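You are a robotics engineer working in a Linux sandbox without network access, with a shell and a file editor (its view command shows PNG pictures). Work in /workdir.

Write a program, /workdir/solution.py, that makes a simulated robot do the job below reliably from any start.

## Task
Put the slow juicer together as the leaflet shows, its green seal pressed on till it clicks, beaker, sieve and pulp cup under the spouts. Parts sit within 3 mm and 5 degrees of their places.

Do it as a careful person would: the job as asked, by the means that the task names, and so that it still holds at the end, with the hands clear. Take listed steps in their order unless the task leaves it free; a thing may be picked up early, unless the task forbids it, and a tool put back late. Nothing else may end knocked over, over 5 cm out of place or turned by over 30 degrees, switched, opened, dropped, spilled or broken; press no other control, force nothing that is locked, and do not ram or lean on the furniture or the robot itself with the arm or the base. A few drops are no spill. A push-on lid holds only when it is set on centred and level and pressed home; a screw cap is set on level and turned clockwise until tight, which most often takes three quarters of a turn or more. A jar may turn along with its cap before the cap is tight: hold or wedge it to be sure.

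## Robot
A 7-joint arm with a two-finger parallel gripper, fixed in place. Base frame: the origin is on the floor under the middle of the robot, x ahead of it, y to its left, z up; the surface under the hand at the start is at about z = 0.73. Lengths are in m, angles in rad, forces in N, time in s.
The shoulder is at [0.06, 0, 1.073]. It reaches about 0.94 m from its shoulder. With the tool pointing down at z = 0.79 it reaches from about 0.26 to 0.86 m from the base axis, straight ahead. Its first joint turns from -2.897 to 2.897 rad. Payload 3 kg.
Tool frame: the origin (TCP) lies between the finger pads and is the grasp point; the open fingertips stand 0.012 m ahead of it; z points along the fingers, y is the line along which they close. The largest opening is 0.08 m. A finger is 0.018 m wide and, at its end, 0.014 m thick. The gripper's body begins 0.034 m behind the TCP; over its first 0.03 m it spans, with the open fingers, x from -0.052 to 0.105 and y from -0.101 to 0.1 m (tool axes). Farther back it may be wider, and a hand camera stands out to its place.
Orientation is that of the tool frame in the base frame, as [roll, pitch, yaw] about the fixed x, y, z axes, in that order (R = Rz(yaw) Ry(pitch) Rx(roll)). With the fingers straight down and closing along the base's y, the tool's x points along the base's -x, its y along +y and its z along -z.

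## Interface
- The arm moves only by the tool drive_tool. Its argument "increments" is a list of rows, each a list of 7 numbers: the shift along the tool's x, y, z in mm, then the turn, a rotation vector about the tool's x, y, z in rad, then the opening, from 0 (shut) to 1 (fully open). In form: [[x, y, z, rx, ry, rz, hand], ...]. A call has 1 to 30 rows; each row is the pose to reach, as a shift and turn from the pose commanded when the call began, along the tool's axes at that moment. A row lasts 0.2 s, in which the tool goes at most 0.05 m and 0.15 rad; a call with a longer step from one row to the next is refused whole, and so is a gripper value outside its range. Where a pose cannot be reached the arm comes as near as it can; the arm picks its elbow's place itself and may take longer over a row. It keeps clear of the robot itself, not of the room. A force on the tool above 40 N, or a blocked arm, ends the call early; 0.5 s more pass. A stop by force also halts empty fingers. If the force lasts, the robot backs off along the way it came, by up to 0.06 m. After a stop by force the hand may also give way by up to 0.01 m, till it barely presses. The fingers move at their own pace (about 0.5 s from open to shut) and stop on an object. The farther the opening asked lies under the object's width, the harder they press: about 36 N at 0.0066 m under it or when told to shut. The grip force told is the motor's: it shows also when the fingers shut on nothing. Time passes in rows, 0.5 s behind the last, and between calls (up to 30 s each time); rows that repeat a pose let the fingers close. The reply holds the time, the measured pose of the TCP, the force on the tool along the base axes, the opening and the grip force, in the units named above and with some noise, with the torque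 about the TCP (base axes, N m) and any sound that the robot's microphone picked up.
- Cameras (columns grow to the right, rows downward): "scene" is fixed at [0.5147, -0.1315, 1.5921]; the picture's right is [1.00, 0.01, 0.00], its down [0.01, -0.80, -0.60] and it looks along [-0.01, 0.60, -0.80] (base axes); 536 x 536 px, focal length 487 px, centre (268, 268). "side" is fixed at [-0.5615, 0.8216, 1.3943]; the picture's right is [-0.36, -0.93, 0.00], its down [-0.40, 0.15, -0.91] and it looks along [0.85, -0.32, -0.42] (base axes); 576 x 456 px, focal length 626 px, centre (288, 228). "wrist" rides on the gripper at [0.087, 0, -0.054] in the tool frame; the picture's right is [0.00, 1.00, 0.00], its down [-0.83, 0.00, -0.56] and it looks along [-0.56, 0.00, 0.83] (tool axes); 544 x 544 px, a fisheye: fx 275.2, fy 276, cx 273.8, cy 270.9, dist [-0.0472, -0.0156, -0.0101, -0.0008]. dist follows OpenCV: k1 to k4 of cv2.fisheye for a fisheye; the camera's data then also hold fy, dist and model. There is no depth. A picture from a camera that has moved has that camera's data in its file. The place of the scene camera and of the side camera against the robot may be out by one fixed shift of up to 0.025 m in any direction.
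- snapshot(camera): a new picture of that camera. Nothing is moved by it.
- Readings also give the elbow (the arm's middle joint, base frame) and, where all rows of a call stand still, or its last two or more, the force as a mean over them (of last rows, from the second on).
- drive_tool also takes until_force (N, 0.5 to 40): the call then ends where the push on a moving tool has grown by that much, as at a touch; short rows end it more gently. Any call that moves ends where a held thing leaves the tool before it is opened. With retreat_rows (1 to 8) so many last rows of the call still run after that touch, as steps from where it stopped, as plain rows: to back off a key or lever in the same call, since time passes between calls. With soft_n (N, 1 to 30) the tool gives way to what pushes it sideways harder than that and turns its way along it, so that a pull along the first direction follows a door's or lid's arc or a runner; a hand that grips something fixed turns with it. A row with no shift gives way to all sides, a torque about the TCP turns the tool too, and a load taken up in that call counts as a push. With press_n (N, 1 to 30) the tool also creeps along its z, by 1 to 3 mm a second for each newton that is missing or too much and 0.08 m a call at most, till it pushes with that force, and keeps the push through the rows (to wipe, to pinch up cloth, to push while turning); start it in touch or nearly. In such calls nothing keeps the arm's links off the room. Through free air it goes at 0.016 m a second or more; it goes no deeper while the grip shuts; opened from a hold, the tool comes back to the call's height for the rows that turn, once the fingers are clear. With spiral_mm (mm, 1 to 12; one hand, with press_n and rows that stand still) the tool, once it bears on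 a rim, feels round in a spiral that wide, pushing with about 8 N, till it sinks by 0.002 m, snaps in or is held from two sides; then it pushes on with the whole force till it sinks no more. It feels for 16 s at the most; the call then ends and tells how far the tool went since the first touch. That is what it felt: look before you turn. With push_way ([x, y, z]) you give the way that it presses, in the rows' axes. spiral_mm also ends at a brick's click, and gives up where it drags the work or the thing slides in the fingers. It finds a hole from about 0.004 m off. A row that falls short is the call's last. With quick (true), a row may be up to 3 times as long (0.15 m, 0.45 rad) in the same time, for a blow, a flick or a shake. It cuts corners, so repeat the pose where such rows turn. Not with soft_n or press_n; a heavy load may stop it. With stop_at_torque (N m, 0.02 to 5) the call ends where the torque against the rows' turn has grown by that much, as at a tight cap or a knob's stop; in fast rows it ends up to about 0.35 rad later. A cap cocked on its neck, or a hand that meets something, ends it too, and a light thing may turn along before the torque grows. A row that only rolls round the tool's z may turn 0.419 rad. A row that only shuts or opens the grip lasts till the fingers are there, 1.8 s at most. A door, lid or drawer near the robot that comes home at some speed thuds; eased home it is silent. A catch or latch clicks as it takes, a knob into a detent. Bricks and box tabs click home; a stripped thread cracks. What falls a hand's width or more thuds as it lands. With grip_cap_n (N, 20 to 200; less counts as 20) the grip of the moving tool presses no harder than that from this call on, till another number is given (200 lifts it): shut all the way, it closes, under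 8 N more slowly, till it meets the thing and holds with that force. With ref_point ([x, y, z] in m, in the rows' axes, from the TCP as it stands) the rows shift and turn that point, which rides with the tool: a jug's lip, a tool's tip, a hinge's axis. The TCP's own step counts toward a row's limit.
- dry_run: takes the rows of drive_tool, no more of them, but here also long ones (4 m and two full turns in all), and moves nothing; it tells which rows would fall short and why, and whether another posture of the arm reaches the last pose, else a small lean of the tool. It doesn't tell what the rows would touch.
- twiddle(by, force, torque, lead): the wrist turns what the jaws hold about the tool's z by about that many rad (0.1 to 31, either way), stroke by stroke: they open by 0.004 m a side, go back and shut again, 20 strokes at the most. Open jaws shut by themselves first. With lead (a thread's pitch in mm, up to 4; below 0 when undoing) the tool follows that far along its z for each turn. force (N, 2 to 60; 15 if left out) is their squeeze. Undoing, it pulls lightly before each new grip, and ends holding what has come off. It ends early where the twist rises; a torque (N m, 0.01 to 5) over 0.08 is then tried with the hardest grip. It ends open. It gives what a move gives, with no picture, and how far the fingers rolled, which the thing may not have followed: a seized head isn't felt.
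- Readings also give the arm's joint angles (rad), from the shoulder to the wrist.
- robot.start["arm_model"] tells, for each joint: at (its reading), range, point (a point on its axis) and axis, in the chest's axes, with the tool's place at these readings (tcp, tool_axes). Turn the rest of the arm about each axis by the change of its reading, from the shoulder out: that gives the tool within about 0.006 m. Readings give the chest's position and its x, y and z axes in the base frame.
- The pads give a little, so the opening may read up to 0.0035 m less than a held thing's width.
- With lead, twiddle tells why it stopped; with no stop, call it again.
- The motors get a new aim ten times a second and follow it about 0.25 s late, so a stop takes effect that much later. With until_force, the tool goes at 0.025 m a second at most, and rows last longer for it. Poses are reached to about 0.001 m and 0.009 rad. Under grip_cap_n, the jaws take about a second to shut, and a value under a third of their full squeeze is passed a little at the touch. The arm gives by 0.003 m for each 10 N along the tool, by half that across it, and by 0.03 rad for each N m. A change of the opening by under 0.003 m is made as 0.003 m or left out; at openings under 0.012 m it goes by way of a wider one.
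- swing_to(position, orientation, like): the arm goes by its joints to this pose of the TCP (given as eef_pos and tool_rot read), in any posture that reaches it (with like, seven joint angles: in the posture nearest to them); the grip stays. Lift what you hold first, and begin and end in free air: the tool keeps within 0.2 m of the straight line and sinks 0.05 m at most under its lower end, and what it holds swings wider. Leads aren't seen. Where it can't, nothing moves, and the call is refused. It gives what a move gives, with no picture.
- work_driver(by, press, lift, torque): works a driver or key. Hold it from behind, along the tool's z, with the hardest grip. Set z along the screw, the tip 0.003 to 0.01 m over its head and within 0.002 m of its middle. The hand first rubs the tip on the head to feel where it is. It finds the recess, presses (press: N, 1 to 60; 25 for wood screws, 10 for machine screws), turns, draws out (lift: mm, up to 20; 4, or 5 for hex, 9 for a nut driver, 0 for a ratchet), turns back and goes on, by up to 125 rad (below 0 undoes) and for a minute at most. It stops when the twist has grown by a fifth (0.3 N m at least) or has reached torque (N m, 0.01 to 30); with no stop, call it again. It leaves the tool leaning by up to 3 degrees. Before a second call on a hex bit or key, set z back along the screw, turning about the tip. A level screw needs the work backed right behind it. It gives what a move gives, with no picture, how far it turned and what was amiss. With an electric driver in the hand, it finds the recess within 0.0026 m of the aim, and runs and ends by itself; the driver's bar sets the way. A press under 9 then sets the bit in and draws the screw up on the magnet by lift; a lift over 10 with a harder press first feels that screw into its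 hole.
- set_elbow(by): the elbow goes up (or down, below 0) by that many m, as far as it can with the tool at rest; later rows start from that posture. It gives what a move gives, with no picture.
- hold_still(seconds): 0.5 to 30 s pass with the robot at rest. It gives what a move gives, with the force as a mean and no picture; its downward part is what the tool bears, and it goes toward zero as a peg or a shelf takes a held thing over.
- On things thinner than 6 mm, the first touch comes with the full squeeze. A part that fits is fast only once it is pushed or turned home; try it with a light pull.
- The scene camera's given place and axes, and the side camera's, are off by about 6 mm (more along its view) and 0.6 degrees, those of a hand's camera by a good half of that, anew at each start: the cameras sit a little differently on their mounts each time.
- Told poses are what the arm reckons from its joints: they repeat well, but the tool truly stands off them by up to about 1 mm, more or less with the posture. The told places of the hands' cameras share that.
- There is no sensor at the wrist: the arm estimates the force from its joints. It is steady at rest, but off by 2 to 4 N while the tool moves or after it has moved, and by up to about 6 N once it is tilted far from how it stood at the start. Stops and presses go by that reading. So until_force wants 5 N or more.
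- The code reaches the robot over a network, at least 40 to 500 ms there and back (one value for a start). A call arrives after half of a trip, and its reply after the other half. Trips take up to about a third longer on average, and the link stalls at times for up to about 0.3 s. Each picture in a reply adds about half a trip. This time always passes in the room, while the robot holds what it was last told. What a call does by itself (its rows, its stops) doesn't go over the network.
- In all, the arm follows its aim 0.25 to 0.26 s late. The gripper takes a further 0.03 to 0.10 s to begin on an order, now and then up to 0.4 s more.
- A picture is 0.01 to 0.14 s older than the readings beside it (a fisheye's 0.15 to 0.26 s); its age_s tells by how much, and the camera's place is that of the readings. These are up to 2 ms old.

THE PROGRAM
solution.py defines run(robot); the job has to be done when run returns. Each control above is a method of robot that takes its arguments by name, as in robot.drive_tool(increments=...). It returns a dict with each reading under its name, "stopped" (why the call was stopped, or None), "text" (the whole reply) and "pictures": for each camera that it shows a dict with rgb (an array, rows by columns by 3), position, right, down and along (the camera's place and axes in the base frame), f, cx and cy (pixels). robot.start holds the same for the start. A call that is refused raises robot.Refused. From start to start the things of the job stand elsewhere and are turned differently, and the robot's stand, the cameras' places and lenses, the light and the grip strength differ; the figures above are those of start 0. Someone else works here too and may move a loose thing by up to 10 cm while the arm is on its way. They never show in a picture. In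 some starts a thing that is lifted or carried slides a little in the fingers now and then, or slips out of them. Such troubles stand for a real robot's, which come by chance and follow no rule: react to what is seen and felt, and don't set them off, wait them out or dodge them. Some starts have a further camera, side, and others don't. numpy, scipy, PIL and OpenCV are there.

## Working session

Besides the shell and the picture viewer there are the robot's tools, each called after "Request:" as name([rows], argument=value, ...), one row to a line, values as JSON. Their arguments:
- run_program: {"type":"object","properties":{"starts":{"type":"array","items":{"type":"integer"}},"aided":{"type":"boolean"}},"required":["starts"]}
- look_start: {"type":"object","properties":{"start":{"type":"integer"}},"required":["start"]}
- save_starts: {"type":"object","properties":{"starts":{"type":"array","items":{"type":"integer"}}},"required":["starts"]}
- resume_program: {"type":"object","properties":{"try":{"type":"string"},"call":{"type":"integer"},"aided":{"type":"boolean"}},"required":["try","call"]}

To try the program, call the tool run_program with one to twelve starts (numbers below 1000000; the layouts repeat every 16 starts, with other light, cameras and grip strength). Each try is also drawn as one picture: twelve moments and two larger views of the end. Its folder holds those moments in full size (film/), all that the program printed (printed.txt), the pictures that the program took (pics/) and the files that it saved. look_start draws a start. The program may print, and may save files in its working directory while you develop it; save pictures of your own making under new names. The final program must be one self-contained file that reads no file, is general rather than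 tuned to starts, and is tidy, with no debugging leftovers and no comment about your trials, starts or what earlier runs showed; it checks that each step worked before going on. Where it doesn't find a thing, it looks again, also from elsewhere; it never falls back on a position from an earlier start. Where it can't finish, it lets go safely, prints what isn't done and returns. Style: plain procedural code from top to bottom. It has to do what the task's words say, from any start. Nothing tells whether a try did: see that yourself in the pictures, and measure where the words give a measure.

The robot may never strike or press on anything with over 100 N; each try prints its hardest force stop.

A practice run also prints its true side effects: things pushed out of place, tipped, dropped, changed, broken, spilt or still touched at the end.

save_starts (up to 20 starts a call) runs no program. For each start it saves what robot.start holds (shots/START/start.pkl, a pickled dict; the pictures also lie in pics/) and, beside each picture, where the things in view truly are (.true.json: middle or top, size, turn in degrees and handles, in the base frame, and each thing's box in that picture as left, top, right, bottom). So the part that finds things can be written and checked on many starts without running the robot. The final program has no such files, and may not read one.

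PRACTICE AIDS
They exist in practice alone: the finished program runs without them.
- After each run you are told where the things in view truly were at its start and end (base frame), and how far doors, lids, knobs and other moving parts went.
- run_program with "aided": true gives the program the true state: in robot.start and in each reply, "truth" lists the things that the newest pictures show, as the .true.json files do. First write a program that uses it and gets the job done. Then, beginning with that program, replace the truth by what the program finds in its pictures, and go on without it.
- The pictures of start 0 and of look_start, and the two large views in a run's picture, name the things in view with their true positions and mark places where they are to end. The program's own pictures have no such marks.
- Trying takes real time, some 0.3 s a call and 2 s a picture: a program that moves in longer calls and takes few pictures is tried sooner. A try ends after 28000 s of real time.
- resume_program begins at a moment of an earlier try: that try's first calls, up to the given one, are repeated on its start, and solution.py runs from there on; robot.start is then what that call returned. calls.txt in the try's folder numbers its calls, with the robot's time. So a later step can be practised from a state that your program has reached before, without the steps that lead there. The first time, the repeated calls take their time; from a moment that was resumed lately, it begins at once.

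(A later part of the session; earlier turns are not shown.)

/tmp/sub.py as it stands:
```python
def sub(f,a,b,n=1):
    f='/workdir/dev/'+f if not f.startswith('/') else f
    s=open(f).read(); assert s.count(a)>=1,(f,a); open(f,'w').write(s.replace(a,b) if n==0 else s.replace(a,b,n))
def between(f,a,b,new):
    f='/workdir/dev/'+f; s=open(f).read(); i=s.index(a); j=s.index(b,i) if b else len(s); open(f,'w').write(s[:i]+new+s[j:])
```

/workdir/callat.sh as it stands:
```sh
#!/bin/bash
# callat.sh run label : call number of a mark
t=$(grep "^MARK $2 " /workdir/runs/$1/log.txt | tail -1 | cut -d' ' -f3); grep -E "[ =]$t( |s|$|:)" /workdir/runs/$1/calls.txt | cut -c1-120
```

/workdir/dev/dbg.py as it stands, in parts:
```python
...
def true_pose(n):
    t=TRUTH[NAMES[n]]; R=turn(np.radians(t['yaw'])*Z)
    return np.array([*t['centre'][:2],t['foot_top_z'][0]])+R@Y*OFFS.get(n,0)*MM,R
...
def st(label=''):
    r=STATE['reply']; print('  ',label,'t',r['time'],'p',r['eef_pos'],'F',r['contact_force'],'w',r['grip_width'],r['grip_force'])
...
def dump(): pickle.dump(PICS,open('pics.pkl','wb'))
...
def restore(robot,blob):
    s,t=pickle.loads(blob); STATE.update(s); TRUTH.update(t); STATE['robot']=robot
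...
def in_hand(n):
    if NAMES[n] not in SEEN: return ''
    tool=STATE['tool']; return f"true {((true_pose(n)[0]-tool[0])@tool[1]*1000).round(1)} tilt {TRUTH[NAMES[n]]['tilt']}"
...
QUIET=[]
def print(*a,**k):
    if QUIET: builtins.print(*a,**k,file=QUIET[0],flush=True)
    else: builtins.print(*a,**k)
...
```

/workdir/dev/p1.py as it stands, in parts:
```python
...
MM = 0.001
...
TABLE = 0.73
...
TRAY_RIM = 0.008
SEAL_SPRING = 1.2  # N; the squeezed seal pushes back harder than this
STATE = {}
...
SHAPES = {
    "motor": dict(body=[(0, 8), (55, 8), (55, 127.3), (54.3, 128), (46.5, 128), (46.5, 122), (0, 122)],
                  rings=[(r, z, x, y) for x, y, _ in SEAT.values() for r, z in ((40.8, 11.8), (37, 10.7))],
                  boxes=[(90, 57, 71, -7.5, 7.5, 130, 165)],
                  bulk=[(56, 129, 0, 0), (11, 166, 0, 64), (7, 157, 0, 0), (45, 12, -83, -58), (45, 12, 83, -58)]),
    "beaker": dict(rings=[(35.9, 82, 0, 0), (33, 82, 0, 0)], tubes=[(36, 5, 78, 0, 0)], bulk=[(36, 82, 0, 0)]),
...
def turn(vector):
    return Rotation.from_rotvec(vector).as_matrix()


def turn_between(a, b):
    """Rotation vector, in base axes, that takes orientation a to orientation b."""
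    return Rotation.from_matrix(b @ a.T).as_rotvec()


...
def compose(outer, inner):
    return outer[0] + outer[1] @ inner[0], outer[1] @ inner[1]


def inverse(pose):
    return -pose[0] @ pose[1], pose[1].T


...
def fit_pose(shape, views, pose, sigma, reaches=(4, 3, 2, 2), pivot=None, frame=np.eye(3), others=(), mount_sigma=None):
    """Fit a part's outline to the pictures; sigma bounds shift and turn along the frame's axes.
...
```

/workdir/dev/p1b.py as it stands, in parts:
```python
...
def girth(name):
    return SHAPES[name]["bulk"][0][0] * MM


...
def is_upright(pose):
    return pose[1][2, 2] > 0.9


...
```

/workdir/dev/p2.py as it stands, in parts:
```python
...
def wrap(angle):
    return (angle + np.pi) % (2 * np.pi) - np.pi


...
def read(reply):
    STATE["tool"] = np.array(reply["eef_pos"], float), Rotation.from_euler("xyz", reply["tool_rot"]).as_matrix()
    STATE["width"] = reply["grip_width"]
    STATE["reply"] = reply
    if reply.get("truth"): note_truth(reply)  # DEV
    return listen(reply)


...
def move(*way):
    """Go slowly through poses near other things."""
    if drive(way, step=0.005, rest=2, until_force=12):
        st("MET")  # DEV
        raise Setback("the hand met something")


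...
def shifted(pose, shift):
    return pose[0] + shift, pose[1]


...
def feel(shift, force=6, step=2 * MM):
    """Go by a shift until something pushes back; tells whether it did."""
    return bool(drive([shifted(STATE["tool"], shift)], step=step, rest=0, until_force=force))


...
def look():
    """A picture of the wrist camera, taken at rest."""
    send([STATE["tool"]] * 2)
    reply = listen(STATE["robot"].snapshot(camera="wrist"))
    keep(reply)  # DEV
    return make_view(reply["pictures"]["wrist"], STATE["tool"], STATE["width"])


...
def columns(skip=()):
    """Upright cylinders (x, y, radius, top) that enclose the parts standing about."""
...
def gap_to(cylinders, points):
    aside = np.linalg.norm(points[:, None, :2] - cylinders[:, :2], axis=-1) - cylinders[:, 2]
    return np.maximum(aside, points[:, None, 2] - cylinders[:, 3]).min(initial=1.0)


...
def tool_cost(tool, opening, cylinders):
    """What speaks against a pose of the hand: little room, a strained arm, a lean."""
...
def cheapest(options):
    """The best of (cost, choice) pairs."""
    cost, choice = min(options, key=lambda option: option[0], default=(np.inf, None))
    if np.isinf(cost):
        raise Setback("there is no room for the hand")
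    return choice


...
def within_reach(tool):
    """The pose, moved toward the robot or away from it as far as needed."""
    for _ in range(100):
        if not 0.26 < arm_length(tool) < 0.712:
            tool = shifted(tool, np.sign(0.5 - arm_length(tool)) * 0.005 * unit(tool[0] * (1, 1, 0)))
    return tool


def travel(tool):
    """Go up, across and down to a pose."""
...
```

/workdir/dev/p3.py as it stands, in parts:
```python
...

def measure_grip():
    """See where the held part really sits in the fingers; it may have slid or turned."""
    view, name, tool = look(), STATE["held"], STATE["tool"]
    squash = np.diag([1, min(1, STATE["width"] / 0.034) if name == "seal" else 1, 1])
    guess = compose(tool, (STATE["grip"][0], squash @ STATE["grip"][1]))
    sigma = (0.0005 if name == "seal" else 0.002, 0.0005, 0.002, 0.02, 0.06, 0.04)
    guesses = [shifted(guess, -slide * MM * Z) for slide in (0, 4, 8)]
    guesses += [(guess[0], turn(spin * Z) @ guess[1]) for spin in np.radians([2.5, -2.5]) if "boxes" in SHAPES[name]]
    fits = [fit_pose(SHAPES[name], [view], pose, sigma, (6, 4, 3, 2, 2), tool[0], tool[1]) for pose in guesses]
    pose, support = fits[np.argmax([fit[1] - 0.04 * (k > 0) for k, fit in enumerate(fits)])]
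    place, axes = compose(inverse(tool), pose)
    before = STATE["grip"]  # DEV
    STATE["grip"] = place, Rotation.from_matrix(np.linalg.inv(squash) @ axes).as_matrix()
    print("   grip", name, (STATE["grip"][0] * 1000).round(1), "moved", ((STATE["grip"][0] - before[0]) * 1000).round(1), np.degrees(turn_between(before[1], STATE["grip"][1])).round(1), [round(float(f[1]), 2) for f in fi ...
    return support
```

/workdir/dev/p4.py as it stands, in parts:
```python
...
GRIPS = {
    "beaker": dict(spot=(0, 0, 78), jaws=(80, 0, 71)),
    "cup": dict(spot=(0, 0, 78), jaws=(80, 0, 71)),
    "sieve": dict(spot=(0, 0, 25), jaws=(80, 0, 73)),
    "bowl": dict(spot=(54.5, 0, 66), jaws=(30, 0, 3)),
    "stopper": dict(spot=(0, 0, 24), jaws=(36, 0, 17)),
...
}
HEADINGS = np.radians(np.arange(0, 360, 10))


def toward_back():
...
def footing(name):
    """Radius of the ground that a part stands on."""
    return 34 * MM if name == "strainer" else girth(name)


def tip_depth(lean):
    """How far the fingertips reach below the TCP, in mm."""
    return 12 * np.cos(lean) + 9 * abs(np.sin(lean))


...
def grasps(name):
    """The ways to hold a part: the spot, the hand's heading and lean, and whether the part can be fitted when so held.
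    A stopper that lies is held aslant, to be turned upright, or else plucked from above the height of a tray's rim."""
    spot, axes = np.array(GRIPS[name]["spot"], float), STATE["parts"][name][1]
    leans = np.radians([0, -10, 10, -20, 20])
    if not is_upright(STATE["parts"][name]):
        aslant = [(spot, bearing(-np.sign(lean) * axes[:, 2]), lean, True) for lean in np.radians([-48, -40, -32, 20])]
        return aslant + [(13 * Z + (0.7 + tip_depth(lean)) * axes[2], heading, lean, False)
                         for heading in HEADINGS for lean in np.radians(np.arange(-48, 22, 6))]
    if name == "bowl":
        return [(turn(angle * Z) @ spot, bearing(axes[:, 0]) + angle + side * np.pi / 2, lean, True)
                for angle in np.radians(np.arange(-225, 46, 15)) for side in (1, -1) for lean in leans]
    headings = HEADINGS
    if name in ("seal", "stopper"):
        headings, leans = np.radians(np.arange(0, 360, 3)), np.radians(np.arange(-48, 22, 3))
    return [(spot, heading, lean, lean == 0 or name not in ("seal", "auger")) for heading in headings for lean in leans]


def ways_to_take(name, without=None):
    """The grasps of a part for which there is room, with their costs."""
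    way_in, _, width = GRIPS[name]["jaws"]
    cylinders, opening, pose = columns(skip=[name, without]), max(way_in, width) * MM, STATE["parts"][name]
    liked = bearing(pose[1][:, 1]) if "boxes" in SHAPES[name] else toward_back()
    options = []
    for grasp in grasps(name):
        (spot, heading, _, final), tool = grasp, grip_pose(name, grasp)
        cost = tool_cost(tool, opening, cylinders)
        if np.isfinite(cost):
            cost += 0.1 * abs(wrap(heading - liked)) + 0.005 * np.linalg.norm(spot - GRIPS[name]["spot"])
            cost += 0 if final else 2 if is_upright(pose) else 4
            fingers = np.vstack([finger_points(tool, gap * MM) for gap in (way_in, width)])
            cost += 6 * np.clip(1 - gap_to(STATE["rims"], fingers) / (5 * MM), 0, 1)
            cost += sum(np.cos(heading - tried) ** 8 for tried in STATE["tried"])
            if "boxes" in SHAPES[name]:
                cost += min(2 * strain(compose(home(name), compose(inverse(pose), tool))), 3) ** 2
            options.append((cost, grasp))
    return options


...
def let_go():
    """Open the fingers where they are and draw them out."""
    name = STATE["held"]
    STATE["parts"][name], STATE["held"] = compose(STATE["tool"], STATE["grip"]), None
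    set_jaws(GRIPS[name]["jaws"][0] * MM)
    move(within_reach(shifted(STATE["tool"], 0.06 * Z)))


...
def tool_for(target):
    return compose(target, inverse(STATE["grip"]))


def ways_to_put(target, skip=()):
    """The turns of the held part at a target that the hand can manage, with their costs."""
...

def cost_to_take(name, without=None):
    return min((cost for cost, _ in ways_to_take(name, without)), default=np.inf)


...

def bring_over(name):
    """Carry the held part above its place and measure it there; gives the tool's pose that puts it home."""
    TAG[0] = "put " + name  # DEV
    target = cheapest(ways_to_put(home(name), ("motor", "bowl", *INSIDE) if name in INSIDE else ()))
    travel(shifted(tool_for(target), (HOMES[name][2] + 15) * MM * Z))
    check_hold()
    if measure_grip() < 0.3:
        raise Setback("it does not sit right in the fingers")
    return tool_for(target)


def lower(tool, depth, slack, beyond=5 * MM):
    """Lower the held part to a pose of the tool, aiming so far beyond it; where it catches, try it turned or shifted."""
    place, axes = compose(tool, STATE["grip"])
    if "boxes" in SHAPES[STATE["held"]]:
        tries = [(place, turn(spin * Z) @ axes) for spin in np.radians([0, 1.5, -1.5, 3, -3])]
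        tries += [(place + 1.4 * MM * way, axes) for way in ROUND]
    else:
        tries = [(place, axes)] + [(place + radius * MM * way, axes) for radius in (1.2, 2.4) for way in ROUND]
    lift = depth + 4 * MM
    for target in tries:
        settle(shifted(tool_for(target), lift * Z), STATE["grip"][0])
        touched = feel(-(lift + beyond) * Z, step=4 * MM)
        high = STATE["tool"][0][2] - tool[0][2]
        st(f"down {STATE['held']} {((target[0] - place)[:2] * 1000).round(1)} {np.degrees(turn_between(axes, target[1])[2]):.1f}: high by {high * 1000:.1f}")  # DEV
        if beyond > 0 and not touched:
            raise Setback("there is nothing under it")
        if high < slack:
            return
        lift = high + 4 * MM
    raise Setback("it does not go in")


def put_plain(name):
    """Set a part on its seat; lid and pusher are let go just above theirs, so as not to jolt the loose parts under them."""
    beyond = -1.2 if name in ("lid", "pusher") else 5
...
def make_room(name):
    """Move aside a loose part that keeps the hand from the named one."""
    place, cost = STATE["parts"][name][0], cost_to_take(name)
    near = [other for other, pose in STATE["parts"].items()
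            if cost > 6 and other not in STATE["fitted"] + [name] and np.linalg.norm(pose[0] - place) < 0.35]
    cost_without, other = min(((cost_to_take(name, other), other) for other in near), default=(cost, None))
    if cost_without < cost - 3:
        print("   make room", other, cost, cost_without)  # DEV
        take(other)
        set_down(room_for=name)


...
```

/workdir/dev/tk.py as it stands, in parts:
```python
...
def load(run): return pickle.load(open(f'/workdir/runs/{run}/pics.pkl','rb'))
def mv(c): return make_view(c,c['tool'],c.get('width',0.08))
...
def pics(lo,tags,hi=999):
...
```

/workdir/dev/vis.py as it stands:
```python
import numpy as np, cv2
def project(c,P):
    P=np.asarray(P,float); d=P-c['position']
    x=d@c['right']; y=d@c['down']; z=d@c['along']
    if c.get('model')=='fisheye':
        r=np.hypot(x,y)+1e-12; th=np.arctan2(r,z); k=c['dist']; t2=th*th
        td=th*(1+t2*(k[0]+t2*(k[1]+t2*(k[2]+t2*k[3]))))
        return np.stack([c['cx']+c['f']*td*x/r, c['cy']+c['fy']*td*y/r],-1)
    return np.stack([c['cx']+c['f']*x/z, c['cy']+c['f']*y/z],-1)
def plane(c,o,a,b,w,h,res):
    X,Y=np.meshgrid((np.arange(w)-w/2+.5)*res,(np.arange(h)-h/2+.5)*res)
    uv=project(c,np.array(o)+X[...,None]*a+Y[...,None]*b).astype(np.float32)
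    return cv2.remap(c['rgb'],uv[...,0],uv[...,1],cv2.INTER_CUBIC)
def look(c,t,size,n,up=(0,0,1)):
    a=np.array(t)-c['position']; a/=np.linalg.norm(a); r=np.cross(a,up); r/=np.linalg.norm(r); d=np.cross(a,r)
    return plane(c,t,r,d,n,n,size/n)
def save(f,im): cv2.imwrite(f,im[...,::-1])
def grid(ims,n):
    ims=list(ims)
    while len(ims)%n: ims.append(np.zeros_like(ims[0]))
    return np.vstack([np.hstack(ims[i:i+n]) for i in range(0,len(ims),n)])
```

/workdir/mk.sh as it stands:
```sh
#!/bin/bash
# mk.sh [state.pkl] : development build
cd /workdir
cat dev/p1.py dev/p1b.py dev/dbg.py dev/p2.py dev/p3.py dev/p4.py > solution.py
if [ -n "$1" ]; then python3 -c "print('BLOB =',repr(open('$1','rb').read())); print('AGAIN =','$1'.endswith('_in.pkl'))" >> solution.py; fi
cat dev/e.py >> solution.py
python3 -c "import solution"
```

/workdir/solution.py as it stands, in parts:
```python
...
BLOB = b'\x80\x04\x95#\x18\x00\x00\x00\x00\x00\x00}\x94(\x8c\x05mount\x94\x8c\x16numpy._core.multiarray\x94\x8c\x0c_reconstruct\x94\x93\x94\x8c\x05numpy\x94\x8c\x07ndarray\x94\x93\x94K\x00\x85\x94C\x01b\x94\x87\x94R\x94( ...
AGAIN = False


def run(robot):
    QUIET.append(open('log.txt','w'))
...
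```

```bash
cd /workdir; cat > /tmp/t45.py <<'E'
exec(open('/workdir/dev/tk.py').read())
last={}
for i,c in enumerate(load('067_start94')):
    for t in c['truth'] or []:
        if t['name'] in('juicer strainer','wiper frame','left draining tray'):
            p=np.array(t['centre'])
            if t['name'] not in last or np.linalg.norm(p-last[t['name']])>.004: print(i,c['name'],c['tool'][0],t['name'],t['centre'],t['tilt'])
            last[t['name']]=p
E
python3 /tmp/t45.py; ls runs/067_start94/film; cat > /tmp/t46.py <<'E'
exec(open('/workdir/dev/tk.py').read())
out=[]
for r,c in pics(53,['put bowl']):
    v=mv(c); tool=c['tool']; guess=compose(tool,c['grip'])
    hub=tool[0]+tool[1]@(0,np.sign(c['grip'][0][1])*.0536,0)
    g=shifted(guess,(hub-guess[0])-((hub-guess[0])@guess[1][:,2])*guess[1][:,2])
    gs=[shifted(g,-s*MM*Z) for s in (0,4,8)]+[(g[0],turn(s*Z)@g[1]) for s in np.radians([2.5,-2.5])]
    fits=[fit_pose(SHAPES['bowl'],[v],p,(0.0003,0.0003,0.002,0.02,0.06,0.04),(6,4,3,2,2),hub,tool[1]) for p in gs]
    p,s=fits[np.argmax([f[1]-.04*(k>0) for k,f in enumerate(fits)])]
    tp=true_pose('bowl'); e=(p[0]-tp[0])@tool[1]*1000; ey=np.degrees(turn_between(tp[1],p[1])); e0=np.degrees(turn_between(tp[1],guess[1]))[2]
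    out.append([*e,*ey,e0,s]); print(r,e.round(1),ey.round(1),round(e0,1),[round(float(f[1]),2) for f in fits])
out=np.array(out); print(out.mean(0),out.std(0))
E
python3 /tmp/t46.py | tail -32
```

```text
0 locate bowl [0.14 0.41 1.08] wiper frame [0.207, 0.535, 0.762] 0
0 locate bowl [0.14 0.41 1.08] juicer strainer [0.323, 0.469, 0.765] 0
0 locate bowl [0.14 0.41 1.08] left draining tray [0.225, 0.461, 0.736] 0
19 take stopper [0.15 0.42 0.8 ] wiper frame [0.315, 0.622, 0.762] 0
19 take stopper [0.15 0.42 0.8 ] juicer strainer [0.451, 0.557, 0.779] 84
19 take stopper [0.15 0.42 0.8 ] left draining tray [0.266, 0.497, 0.736] 0
00_0s.png
01_33s.png
02_98s.png
03_128s.png
04_186s.png
05_268s.png
06_375s.png
07_518s.png
08_712s.png
09_844s.png
10_989s.png
11_1125s.png
057_51 [ 0.2 -0.7 -1.4] [-0.3 -0.1 -0.4] -0.1 [0.49, 0.48, 0.18, 0.42, 0.48]
057_52 [-1.2 -0.5 -2.3] [-0.2 -0.6 -0.5] 0.8 [0.41, 0.32, 0.16, 0.37, 0.42]
057_54 [ 0.3 -0.7  0. ] [ 0.1 -0.  -0.3] 0.3 [0.45, 0.4, 0.17, 0.42, 0.46]
058_56 [-0.1 -0.1  0.6] [ 0.6 -0.5 -0.2] -1.0 [0.35, 0.34, 0.19, 0.34, 0.34]
058_57 [ 0.3  1.5 -0.9] [ 0.3  0.3 -0.4] -0.4 [0.39, 0.39, 0.15, 0.32, 0.41]
058_58 [ 0.2  0.7 -1. ] [ 0.5  0.4 -0.5] -0.2 [0.38, 0.35, 0.16, 0.32, 0.37]
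058_63 [-0.   0.1 -0.2] [0.3 0.3 0.1] 0.8 [0.52, 0.36, 0.19, 0.48, 0.51]
058_64 [ 0.3 -0.1  0.1] [ 0.2  0.1 -0.2] -0.8 [0.33, 0.29, 0.17, 0.34, 0.3]
058_66 [ 0.   0.2 -0.3] [0.1 0.7 0.2] -0.7 [0.38, 0.38, 0.23, 0.39, 0.32]
058_69 [ 2.2  1.1 -1. ] [-0.6  0.9 -0.2] -1.8 [0.35, 0.32, 0.16, 0.35, 0.28]
058_71 [ 2.1  0.3 -0.4] [-0.7  1.5  0.2] -0.9 [0.33, 0.32, 0.16, 0.33, 0.29]
058_75 [-0.3  0.3 -0.5] [ 0.2  0.3 -0.5] -0.9 [0.5, 0.46, 0.21, 0.5, 0.5]
058_76 [1.4 0.6 0.1] [-0.7  1.2  0.5] -0.4 [0.37, 0.41, 0.18, 0.37, 0.38]
058_77 [-0.5 -0.9 -0.8] [ 0.3 -0.3 -0.2] -2.1 [0.37, 0.36, 0.13, 0.37, 0.33]
058_78 [ 1.8 -0.5 -0.8] [-0.7  0.9 -0.9] -1.0 [0.32, 0.28, 0.14, 0.32, 0.31]
062_58 [-0.2 -0.4 -1.7] [-0.  -0.5 -0.3] -0.7 [0.42, 0.4, 0.18, 0.42, 0.36]
062_66 [ 0.  -0.  -0.1] [ 0.2 -0.1 -0.4] -2.6 [0.43, 0.38, 0.16, 0.44, 0.38]
062_66 [-0.1 -0.1  0.8] [ 0.3  0.1 -0.4] -1.5 [0.39, 0.39, 0.18, 0.39, 0.37]
062_78 [ 1.2 -0.6 -0.3] [-0.4  0.7 -0.6] -1.7 [0.33, 0.3, 0.15, 0.31, 0.29]
062_81 [ 0.5  0.2 -2.4] [-0.7  0.4 -0.2] 1.1 [0.33, 0.15, 0.17, 0.27, 0.34]
062_83 [ 0.6  0.  -1. ] [-0.2 -0.1 -0.2] 0.8 [0.58, 0.58, 0.2, 0.49, 0.58]
062_84 [-0.1  0.8  0.2] [0.3 0.  0.2] 0.0 [0.37, 0.32, 0.18, 0.37, 0.37]
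062_88 [-0.4  1.  -1. ] [ 0.1  0.2 -0.9] 0.7 [0.54, 0.45, 0.22, 0.45, 0.54]
062_89 [ 0.2 -0.1  0.1] [ 0.4 -0.3  0.1] -1.1 [0.39, 0.37, 0.16, 0.39, 0.37]
062_90 [ 0.3 -0.6 -0.7] [-0.4 -0.5 -0.4] -0.0 [0.48, 0.49, 0.2, 0.41, 0.49]
062_91 [ 0.3 -0.4 -0.7] [-0.1  0.5 -1. ] -1.2 [0.37, 0.36, 0.16, 0.37, 0.31]
062_95 [-0.5  0.2  0. ] [ 0.  -0.  -0.4] 1.2 [0.57, 0.56, 0.17, 0.49, 0.57]
066_81 [ 0.7  0.6 -2.4] [-0.6  0.7 -0.1] 1.1 [0.35, 0.16, 0.17, 0.3, 0.34]
067_94 [-0.8  1.2  1.3] [ 0.5 -1.   0.8] 2.4 [0.26, 0.15, 0.13, 0.26, 0.25]
067_94 [-0.6  0.6 -2. ] [0.3 0.7 0.6] -0.8 [0.35, 0.35, 0.16, 0.36, 0.3]
067_94 [ 1.5  0.9 -1.6] [-0.6  1.9 -0.3] 0.4 [0.31, 0.31, 0.13, 0.28, 0.3]
[ 0.35  0.21 -0.61 -0.01  0.21 -0.2  -0.38  0.41] [0.78 0.58 0.79 0.36 0.58 0.41 1.   0.07]
```

```bash
cd /workdir; cat > /tmp/t46.py <<'E'
exec(open('/workdir/dev/tk.py').read())
out=[]
for r,c in pics(53,['put bowl']):
    v=mv(c); tool=c['tool']; guess=compose(tool,c['grip'])
    hub=tool[0]+tool[1]@(0,np.sign(c['grip'][0][1])*.0536,0)
    cen=lambda g: shifted(g,(hub-g[0])-((hub-g[0])@g[1][:,2])*g[1][:,2])
    row=[]
    for g,piv,sg in ((guess,tool[0],(0.002,0.0005,0.002,0.02,0.06,0.04)),(cen(guess),hub,(0.002,0.001,0.002,0.02,0.06,0.04))):
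        gs=[shifted(g,-s*MM*Z) for s in (0,4,8)]+[(g[0],turn(s*Z)@g[1]) for s in np.radians([2.5,-2.5])]
        fits=[fit_pose(SHAPES['bowl'],[v],p,sg,(6,4,3,2,2),piv,tool[1]) for p in gs]
        p,s=fits[np.argmax([f[1]-.04*(k>0) for k,f in enumerate(fits)])]
        tp=true_pose('bowl')
        for q in (p,cen(p)):
            post=lambda w: w[0]+w[1]@(0,.064,.008)
            row+=[*((q[0]-tp[0])@tool[1]*1000)[:2],(post(q)-post(tp))@tp[1][:,0]*1000]
        row+=[np.degrees(turn_between(tp[1],p[1]))[2],s]
    out.append(row)
out=np.array(out); print('x y post | centred x y post | yaw support')
for k in (0,8): print(out[:,k:k+8].mean(0),'\n',out[:,k:k+8].std(0),'\n',np.abs(out[:,k:k+8]).max(0))
E
python3 /tmp/t46.py
```

```text
x y post | centred x y post | yaw support
[ 0.62  0.23 -0.23 -0.29 -0.24  0.26 -0.03  0.48] 
 [0.91 0.69 1.03 0.61 0.51 0.81 0.55 0.07] 
 [2.3  1.97 3.96 2.19 1.53 3.15 2.29 0.62]
[ 0.77  0.08 -0.09 -0.19 -0.24  0.26 -0.03  0.49] 
 [0.84 0.75 0.99 0.51 0.56 0.74 0.43 0.06] 
 [2.41 1.76 3.52 1.42 1.88 2.21 1.27 0.64]
```

```bash
cd /workdir; cat > /tmp/ed6.py <<'E'
exec(open('/tmp/sub.py').read())
f='p3.py'
between(f,'def measure_grip(',None,'''def squared(grip, hub):
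    """A grip of the bowl, shifted so that the bowl's axis passes through a point."""
    off, along = hub - grip[0], grip[1][:, 2]
    return shifted(grip, off - (off @ along) * along)


def measure_grip():
    """See where the held part really sits in the fingers; it may have slid or turned. Tells whether it was recognised."""
    view, name, tool = look(), STATE["held"], STATE["tool"]
    squash = np.diag([1, min(1, STATE["width"] / 0.034) if name == "seal" else 1, 1])
    grip, pivot = (STATE["grip"][0], squash @ STATE["grip"][1]), np.zeros(3)
    if name == "bowl":
        pivot = np.sign(grip[0][1]) * BOWL_WALL * Y
        grip = squared(grip, pivot)
    guess = compose(tool, grip)
    sigma = (0.0005 if name == "seal" else 0.002, 0.001 if name == "bowl" else 0.0005, 0.002, 0.02, 0.06, 0.04)
    guesses = [shifted(guess, -slide * MM * Z) for slide in (0, 4, 8)]
    guesses += [(guess[0], turn(spin * Z) @ guess[1]) for spin in np.radians([2.5, -2.5]) if "boxes" in SHAPES[name]]
    fits = [fit_pose(SHAPES[name], [view], pose, sigma, (6, 4, 3, 2, 2), tool[0] + tool[1] @ pivot, tool[1]) for pose in guesses]
    pose, support = fits[np.argmax([fit[1] - 0.04 * (k > 0) for k, fit in enumerate(fits)])]
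    place, axes = compose(inverse(tool), pose)
    before = STATE["grip"]  # DEV
    grip = place, Rotation.from_matrix(np.linalg.inv(squash) @ axes).as_matrix()
    STATE["grip"] = squared(grip, pivot) if name == "bowl" else grip
    print("   grip", name, (STATE["grip"][0] * 1000).round(1), "moved", ((STATE["grip"][0] - before[0]) * 1000).round(1), np.degrees(turn_between(before[1], STATE["grip"][1])).round(1), [round(float(f[1]), 2) for f in fits], in_hand(name))  # DEV
    return support > (0.24 if name == "bowl" else 0.3)
''')
sub('p1.py','SEAL_SPRING =','BOWL_WALL = 0.0536  # the pads square the bowl\'s wall, which puts its axis this far beside the TCP\nSEAL_SPRING =')
f='p4.py'
sub(f,'if measure_grip() < 0.3:','if not measure_grip():',0)
sub(f,'touched = feel(-(lift + beyond) * Z, step=4 * MM)','touched = feel(-(lift + beyond) * Z)')
sub(f,'''        lift = high + 4 * MM
''','''        lift = high + 4 * MM
        if STATE["held"] == "bowl":
            lift = depth + 4 * MM
            move(shifted(tool, (lift + 0.01) * Z))
            measure_grip()
''')
sub(f,'''        return aslant + [(13 * Z + (0.7 + tip_depth(lean)) * axes[2], heading, lean, False)
''','''        rise = max(0.7, (OVER_RIMS - place[2]) / MM if len(STATE["rims"]) else 0)
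        return aslant + [(13 * Z + (rise + tip_depth(lean)) * axes[2], heading, lean, False)
''')
sub(f,'''    spot, axes = np.array(GRIPS[name]["spot"], float), STATE["parts"][name][1]
    leans''','''    spot, (place, axes) = np.array(GRIPS[name]["spot"], float), STATE["parts"][name]
    leans''')
sub(f,'rise = max(0.7,','above = max(0.7,'); sub(f,'(rise + tip_depth(lean))','(above + tip_depth(lean))')
sub(f,'HEADINGS = np.radians(np.arange(0, 360, 10))\n','HEADINGS = np.radians(np.arange(0, 360, 10))\nOVER_RIMS = TABLE + 0.0138\n')
sub(f,'''def ways_to_take(name, without=None):
    """The grasps of a part for which there is room, with their costs."""''','''def ways_to_take(name, without=None, only_final=False):
    """The grasps of a part for which there is room, with their costs."""''')
sub(f,'''        cost = tool_cost(tool, opening, cylinders)
        if np.isfinite(cost):
            cost += 0.1 * abs(wrap(heading - liked)) + 0.005''','''        cost = tool_cost(tool, opening, cylinders) if final or not only_final else np.inf
        if np.isfinite(cost):
            cost += 0.1 * abs(wrap(heading - liked)) + 0.005''')
between(f,'def cost_to_take(','def bring_over(','''def cost_to_take(name, **options):
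    return min((cost for cost, _ in ways_to_take(name, **options)), default=np.inf)


def set_down(room_for=None):
    """Set the held part down on a handy place that a part has left free, leaving room to take another."""
    name, stance, cylinders, options = STATE["held"], STATE["stance"], columns(), []
    for radius, ground in STATE["vacated"]:
        if radius >= (footing(name) if is_upright(stance) else 0.03) and gap_to(cylinders, ground[None]) > girth(name) - 5 * MM:
            puts = ways_to_put(shifted(stance, ground))
            for alike in [puts] if is_upright(stance) else [[put] for put in puts]:
                STATE["parts"][name] = alike[0][1]
                extra = min(cost_to_take(name, only_final=True), 10) + (cost_to_take(room_for) if room_for else 0)
                del STATE["parts"][name]
                options += [(cost + extra, pose) for cost, pose in alike]
    tool = tool_for(cheapest(options))
    travel(within_reach(shifted(tool, 0.015 * Z)))
    move(shifted(tool, 0.01 * Z))
    feel(-0.016 * Z)
    st(f"set down {name} high by {(STATE['tool'][0][2] - tool[0][2]) * 1000:.1f}")  # DEV
    let_go()


''')
sub(f,'cost_to_take(name, other), other)','cost_to_take(name, without=other), other)')
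E
python3 /tmp/ed6.py; cat > dev/e.py <<'E'


def run(robot):
    QUIET.append(open('log.txt','w'))
    try:
        restore(robot,BLOB); read(robot.start); STATE.setdefault('final',True)
        m=STATE['parts']['motor']
        for dx,dy,a in ((0,0,0),(2,0,0),(-2,0,0),(0,2,0),(0,-2,0),(0,0,2.5),(0,0,-2.5),(1.2,1.2,-1.5),(-1.2,-1.2,1.5)):
            STATE['parts']['motor']=m[0]+m[1]@(dx*MM,dy*MM,0),turn(np.radians(a)*Z)@m[1]
            print('ERROR',dx,dy,a)
            try:
                tool=bring_over('bowl'); lower(tool,44*MM,3.5*MM)
            except Setback as s: print('SETBACK',s)
            move(shifted(STATE['tool'],0.05*Z))
    except Exception as e:
        print(traceback.format_exc()); builtins.print('FAILED',STATE['fitted'][-1],repr(e))
    finally:
        dump()
E
./mk.sh runs/062_start84/state_bowl_held.pkl; ./callat.sh 062_start84 bowl_held
```

```text
134 267.6 s drive_tool
```

```bash
cd /workdir; ls; cat final.sh; cat mk.sh; wc -l dev/p*.py dev/e.py; ls runs | tail -5
```

```text
callat.sh
dev
final.sh
lg.sh
mk.sh
pics
runs
shots
sm.sh
solution.py
start0
#!/bin/bash
# final.sh : the finished program
cd /workdir
python3 - <<'P'
import re
s=''.join(open(f'dev/{f}.py').read() for f in ('p0','p1','p1b','p2','p3','p4'))
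s=''.join(l for l in s.splitlines(True) if not l.rstrip().endswith('# DEV'))
s=re.sub(r'\n{4,}','\n\n\n',s).rstrip()+'\n'
open('solution.py','w').write(s)
P
python3 -c "import solution"; grep -nE "\b(DBG|TAG|LOG|st|mark|err|show|keep|foot_at|in_hand|traceback|note_truth|truth)\b[\[(.]" solution.py; wc solution.py; awk 'length>130' solution.py | wc -l
#!/bin/bash
# mk.sh [state.pkl] : development build
cd /workdir
cat dev/p1.py dev/p1b.py dev/dbg.py dev/p2.py dev/p3.py dev/p4.py > solution.py
if [ -n "$1" ]; then python3 -c "print('BLOB =',repr(open('$1','rb').read())); print('AGAIN =','$1'.endswith('_in.pkl'))" >> solution.py; fi
cat dev/e.py >> solution.py
python3 -c "import solution"
    5 dev/p0.py
  321 dev/p1.py
  196 dev/p1b.py
  249 dev/p2.py
  131 dev/p3.py
   21 dev/p3_old.py
  512 dev/p4.py
  155 dev/p4_old.py
   18 dev/e.py
 1608 total
065_start14
065_start40
065_start84
066_start81
067_start94
```

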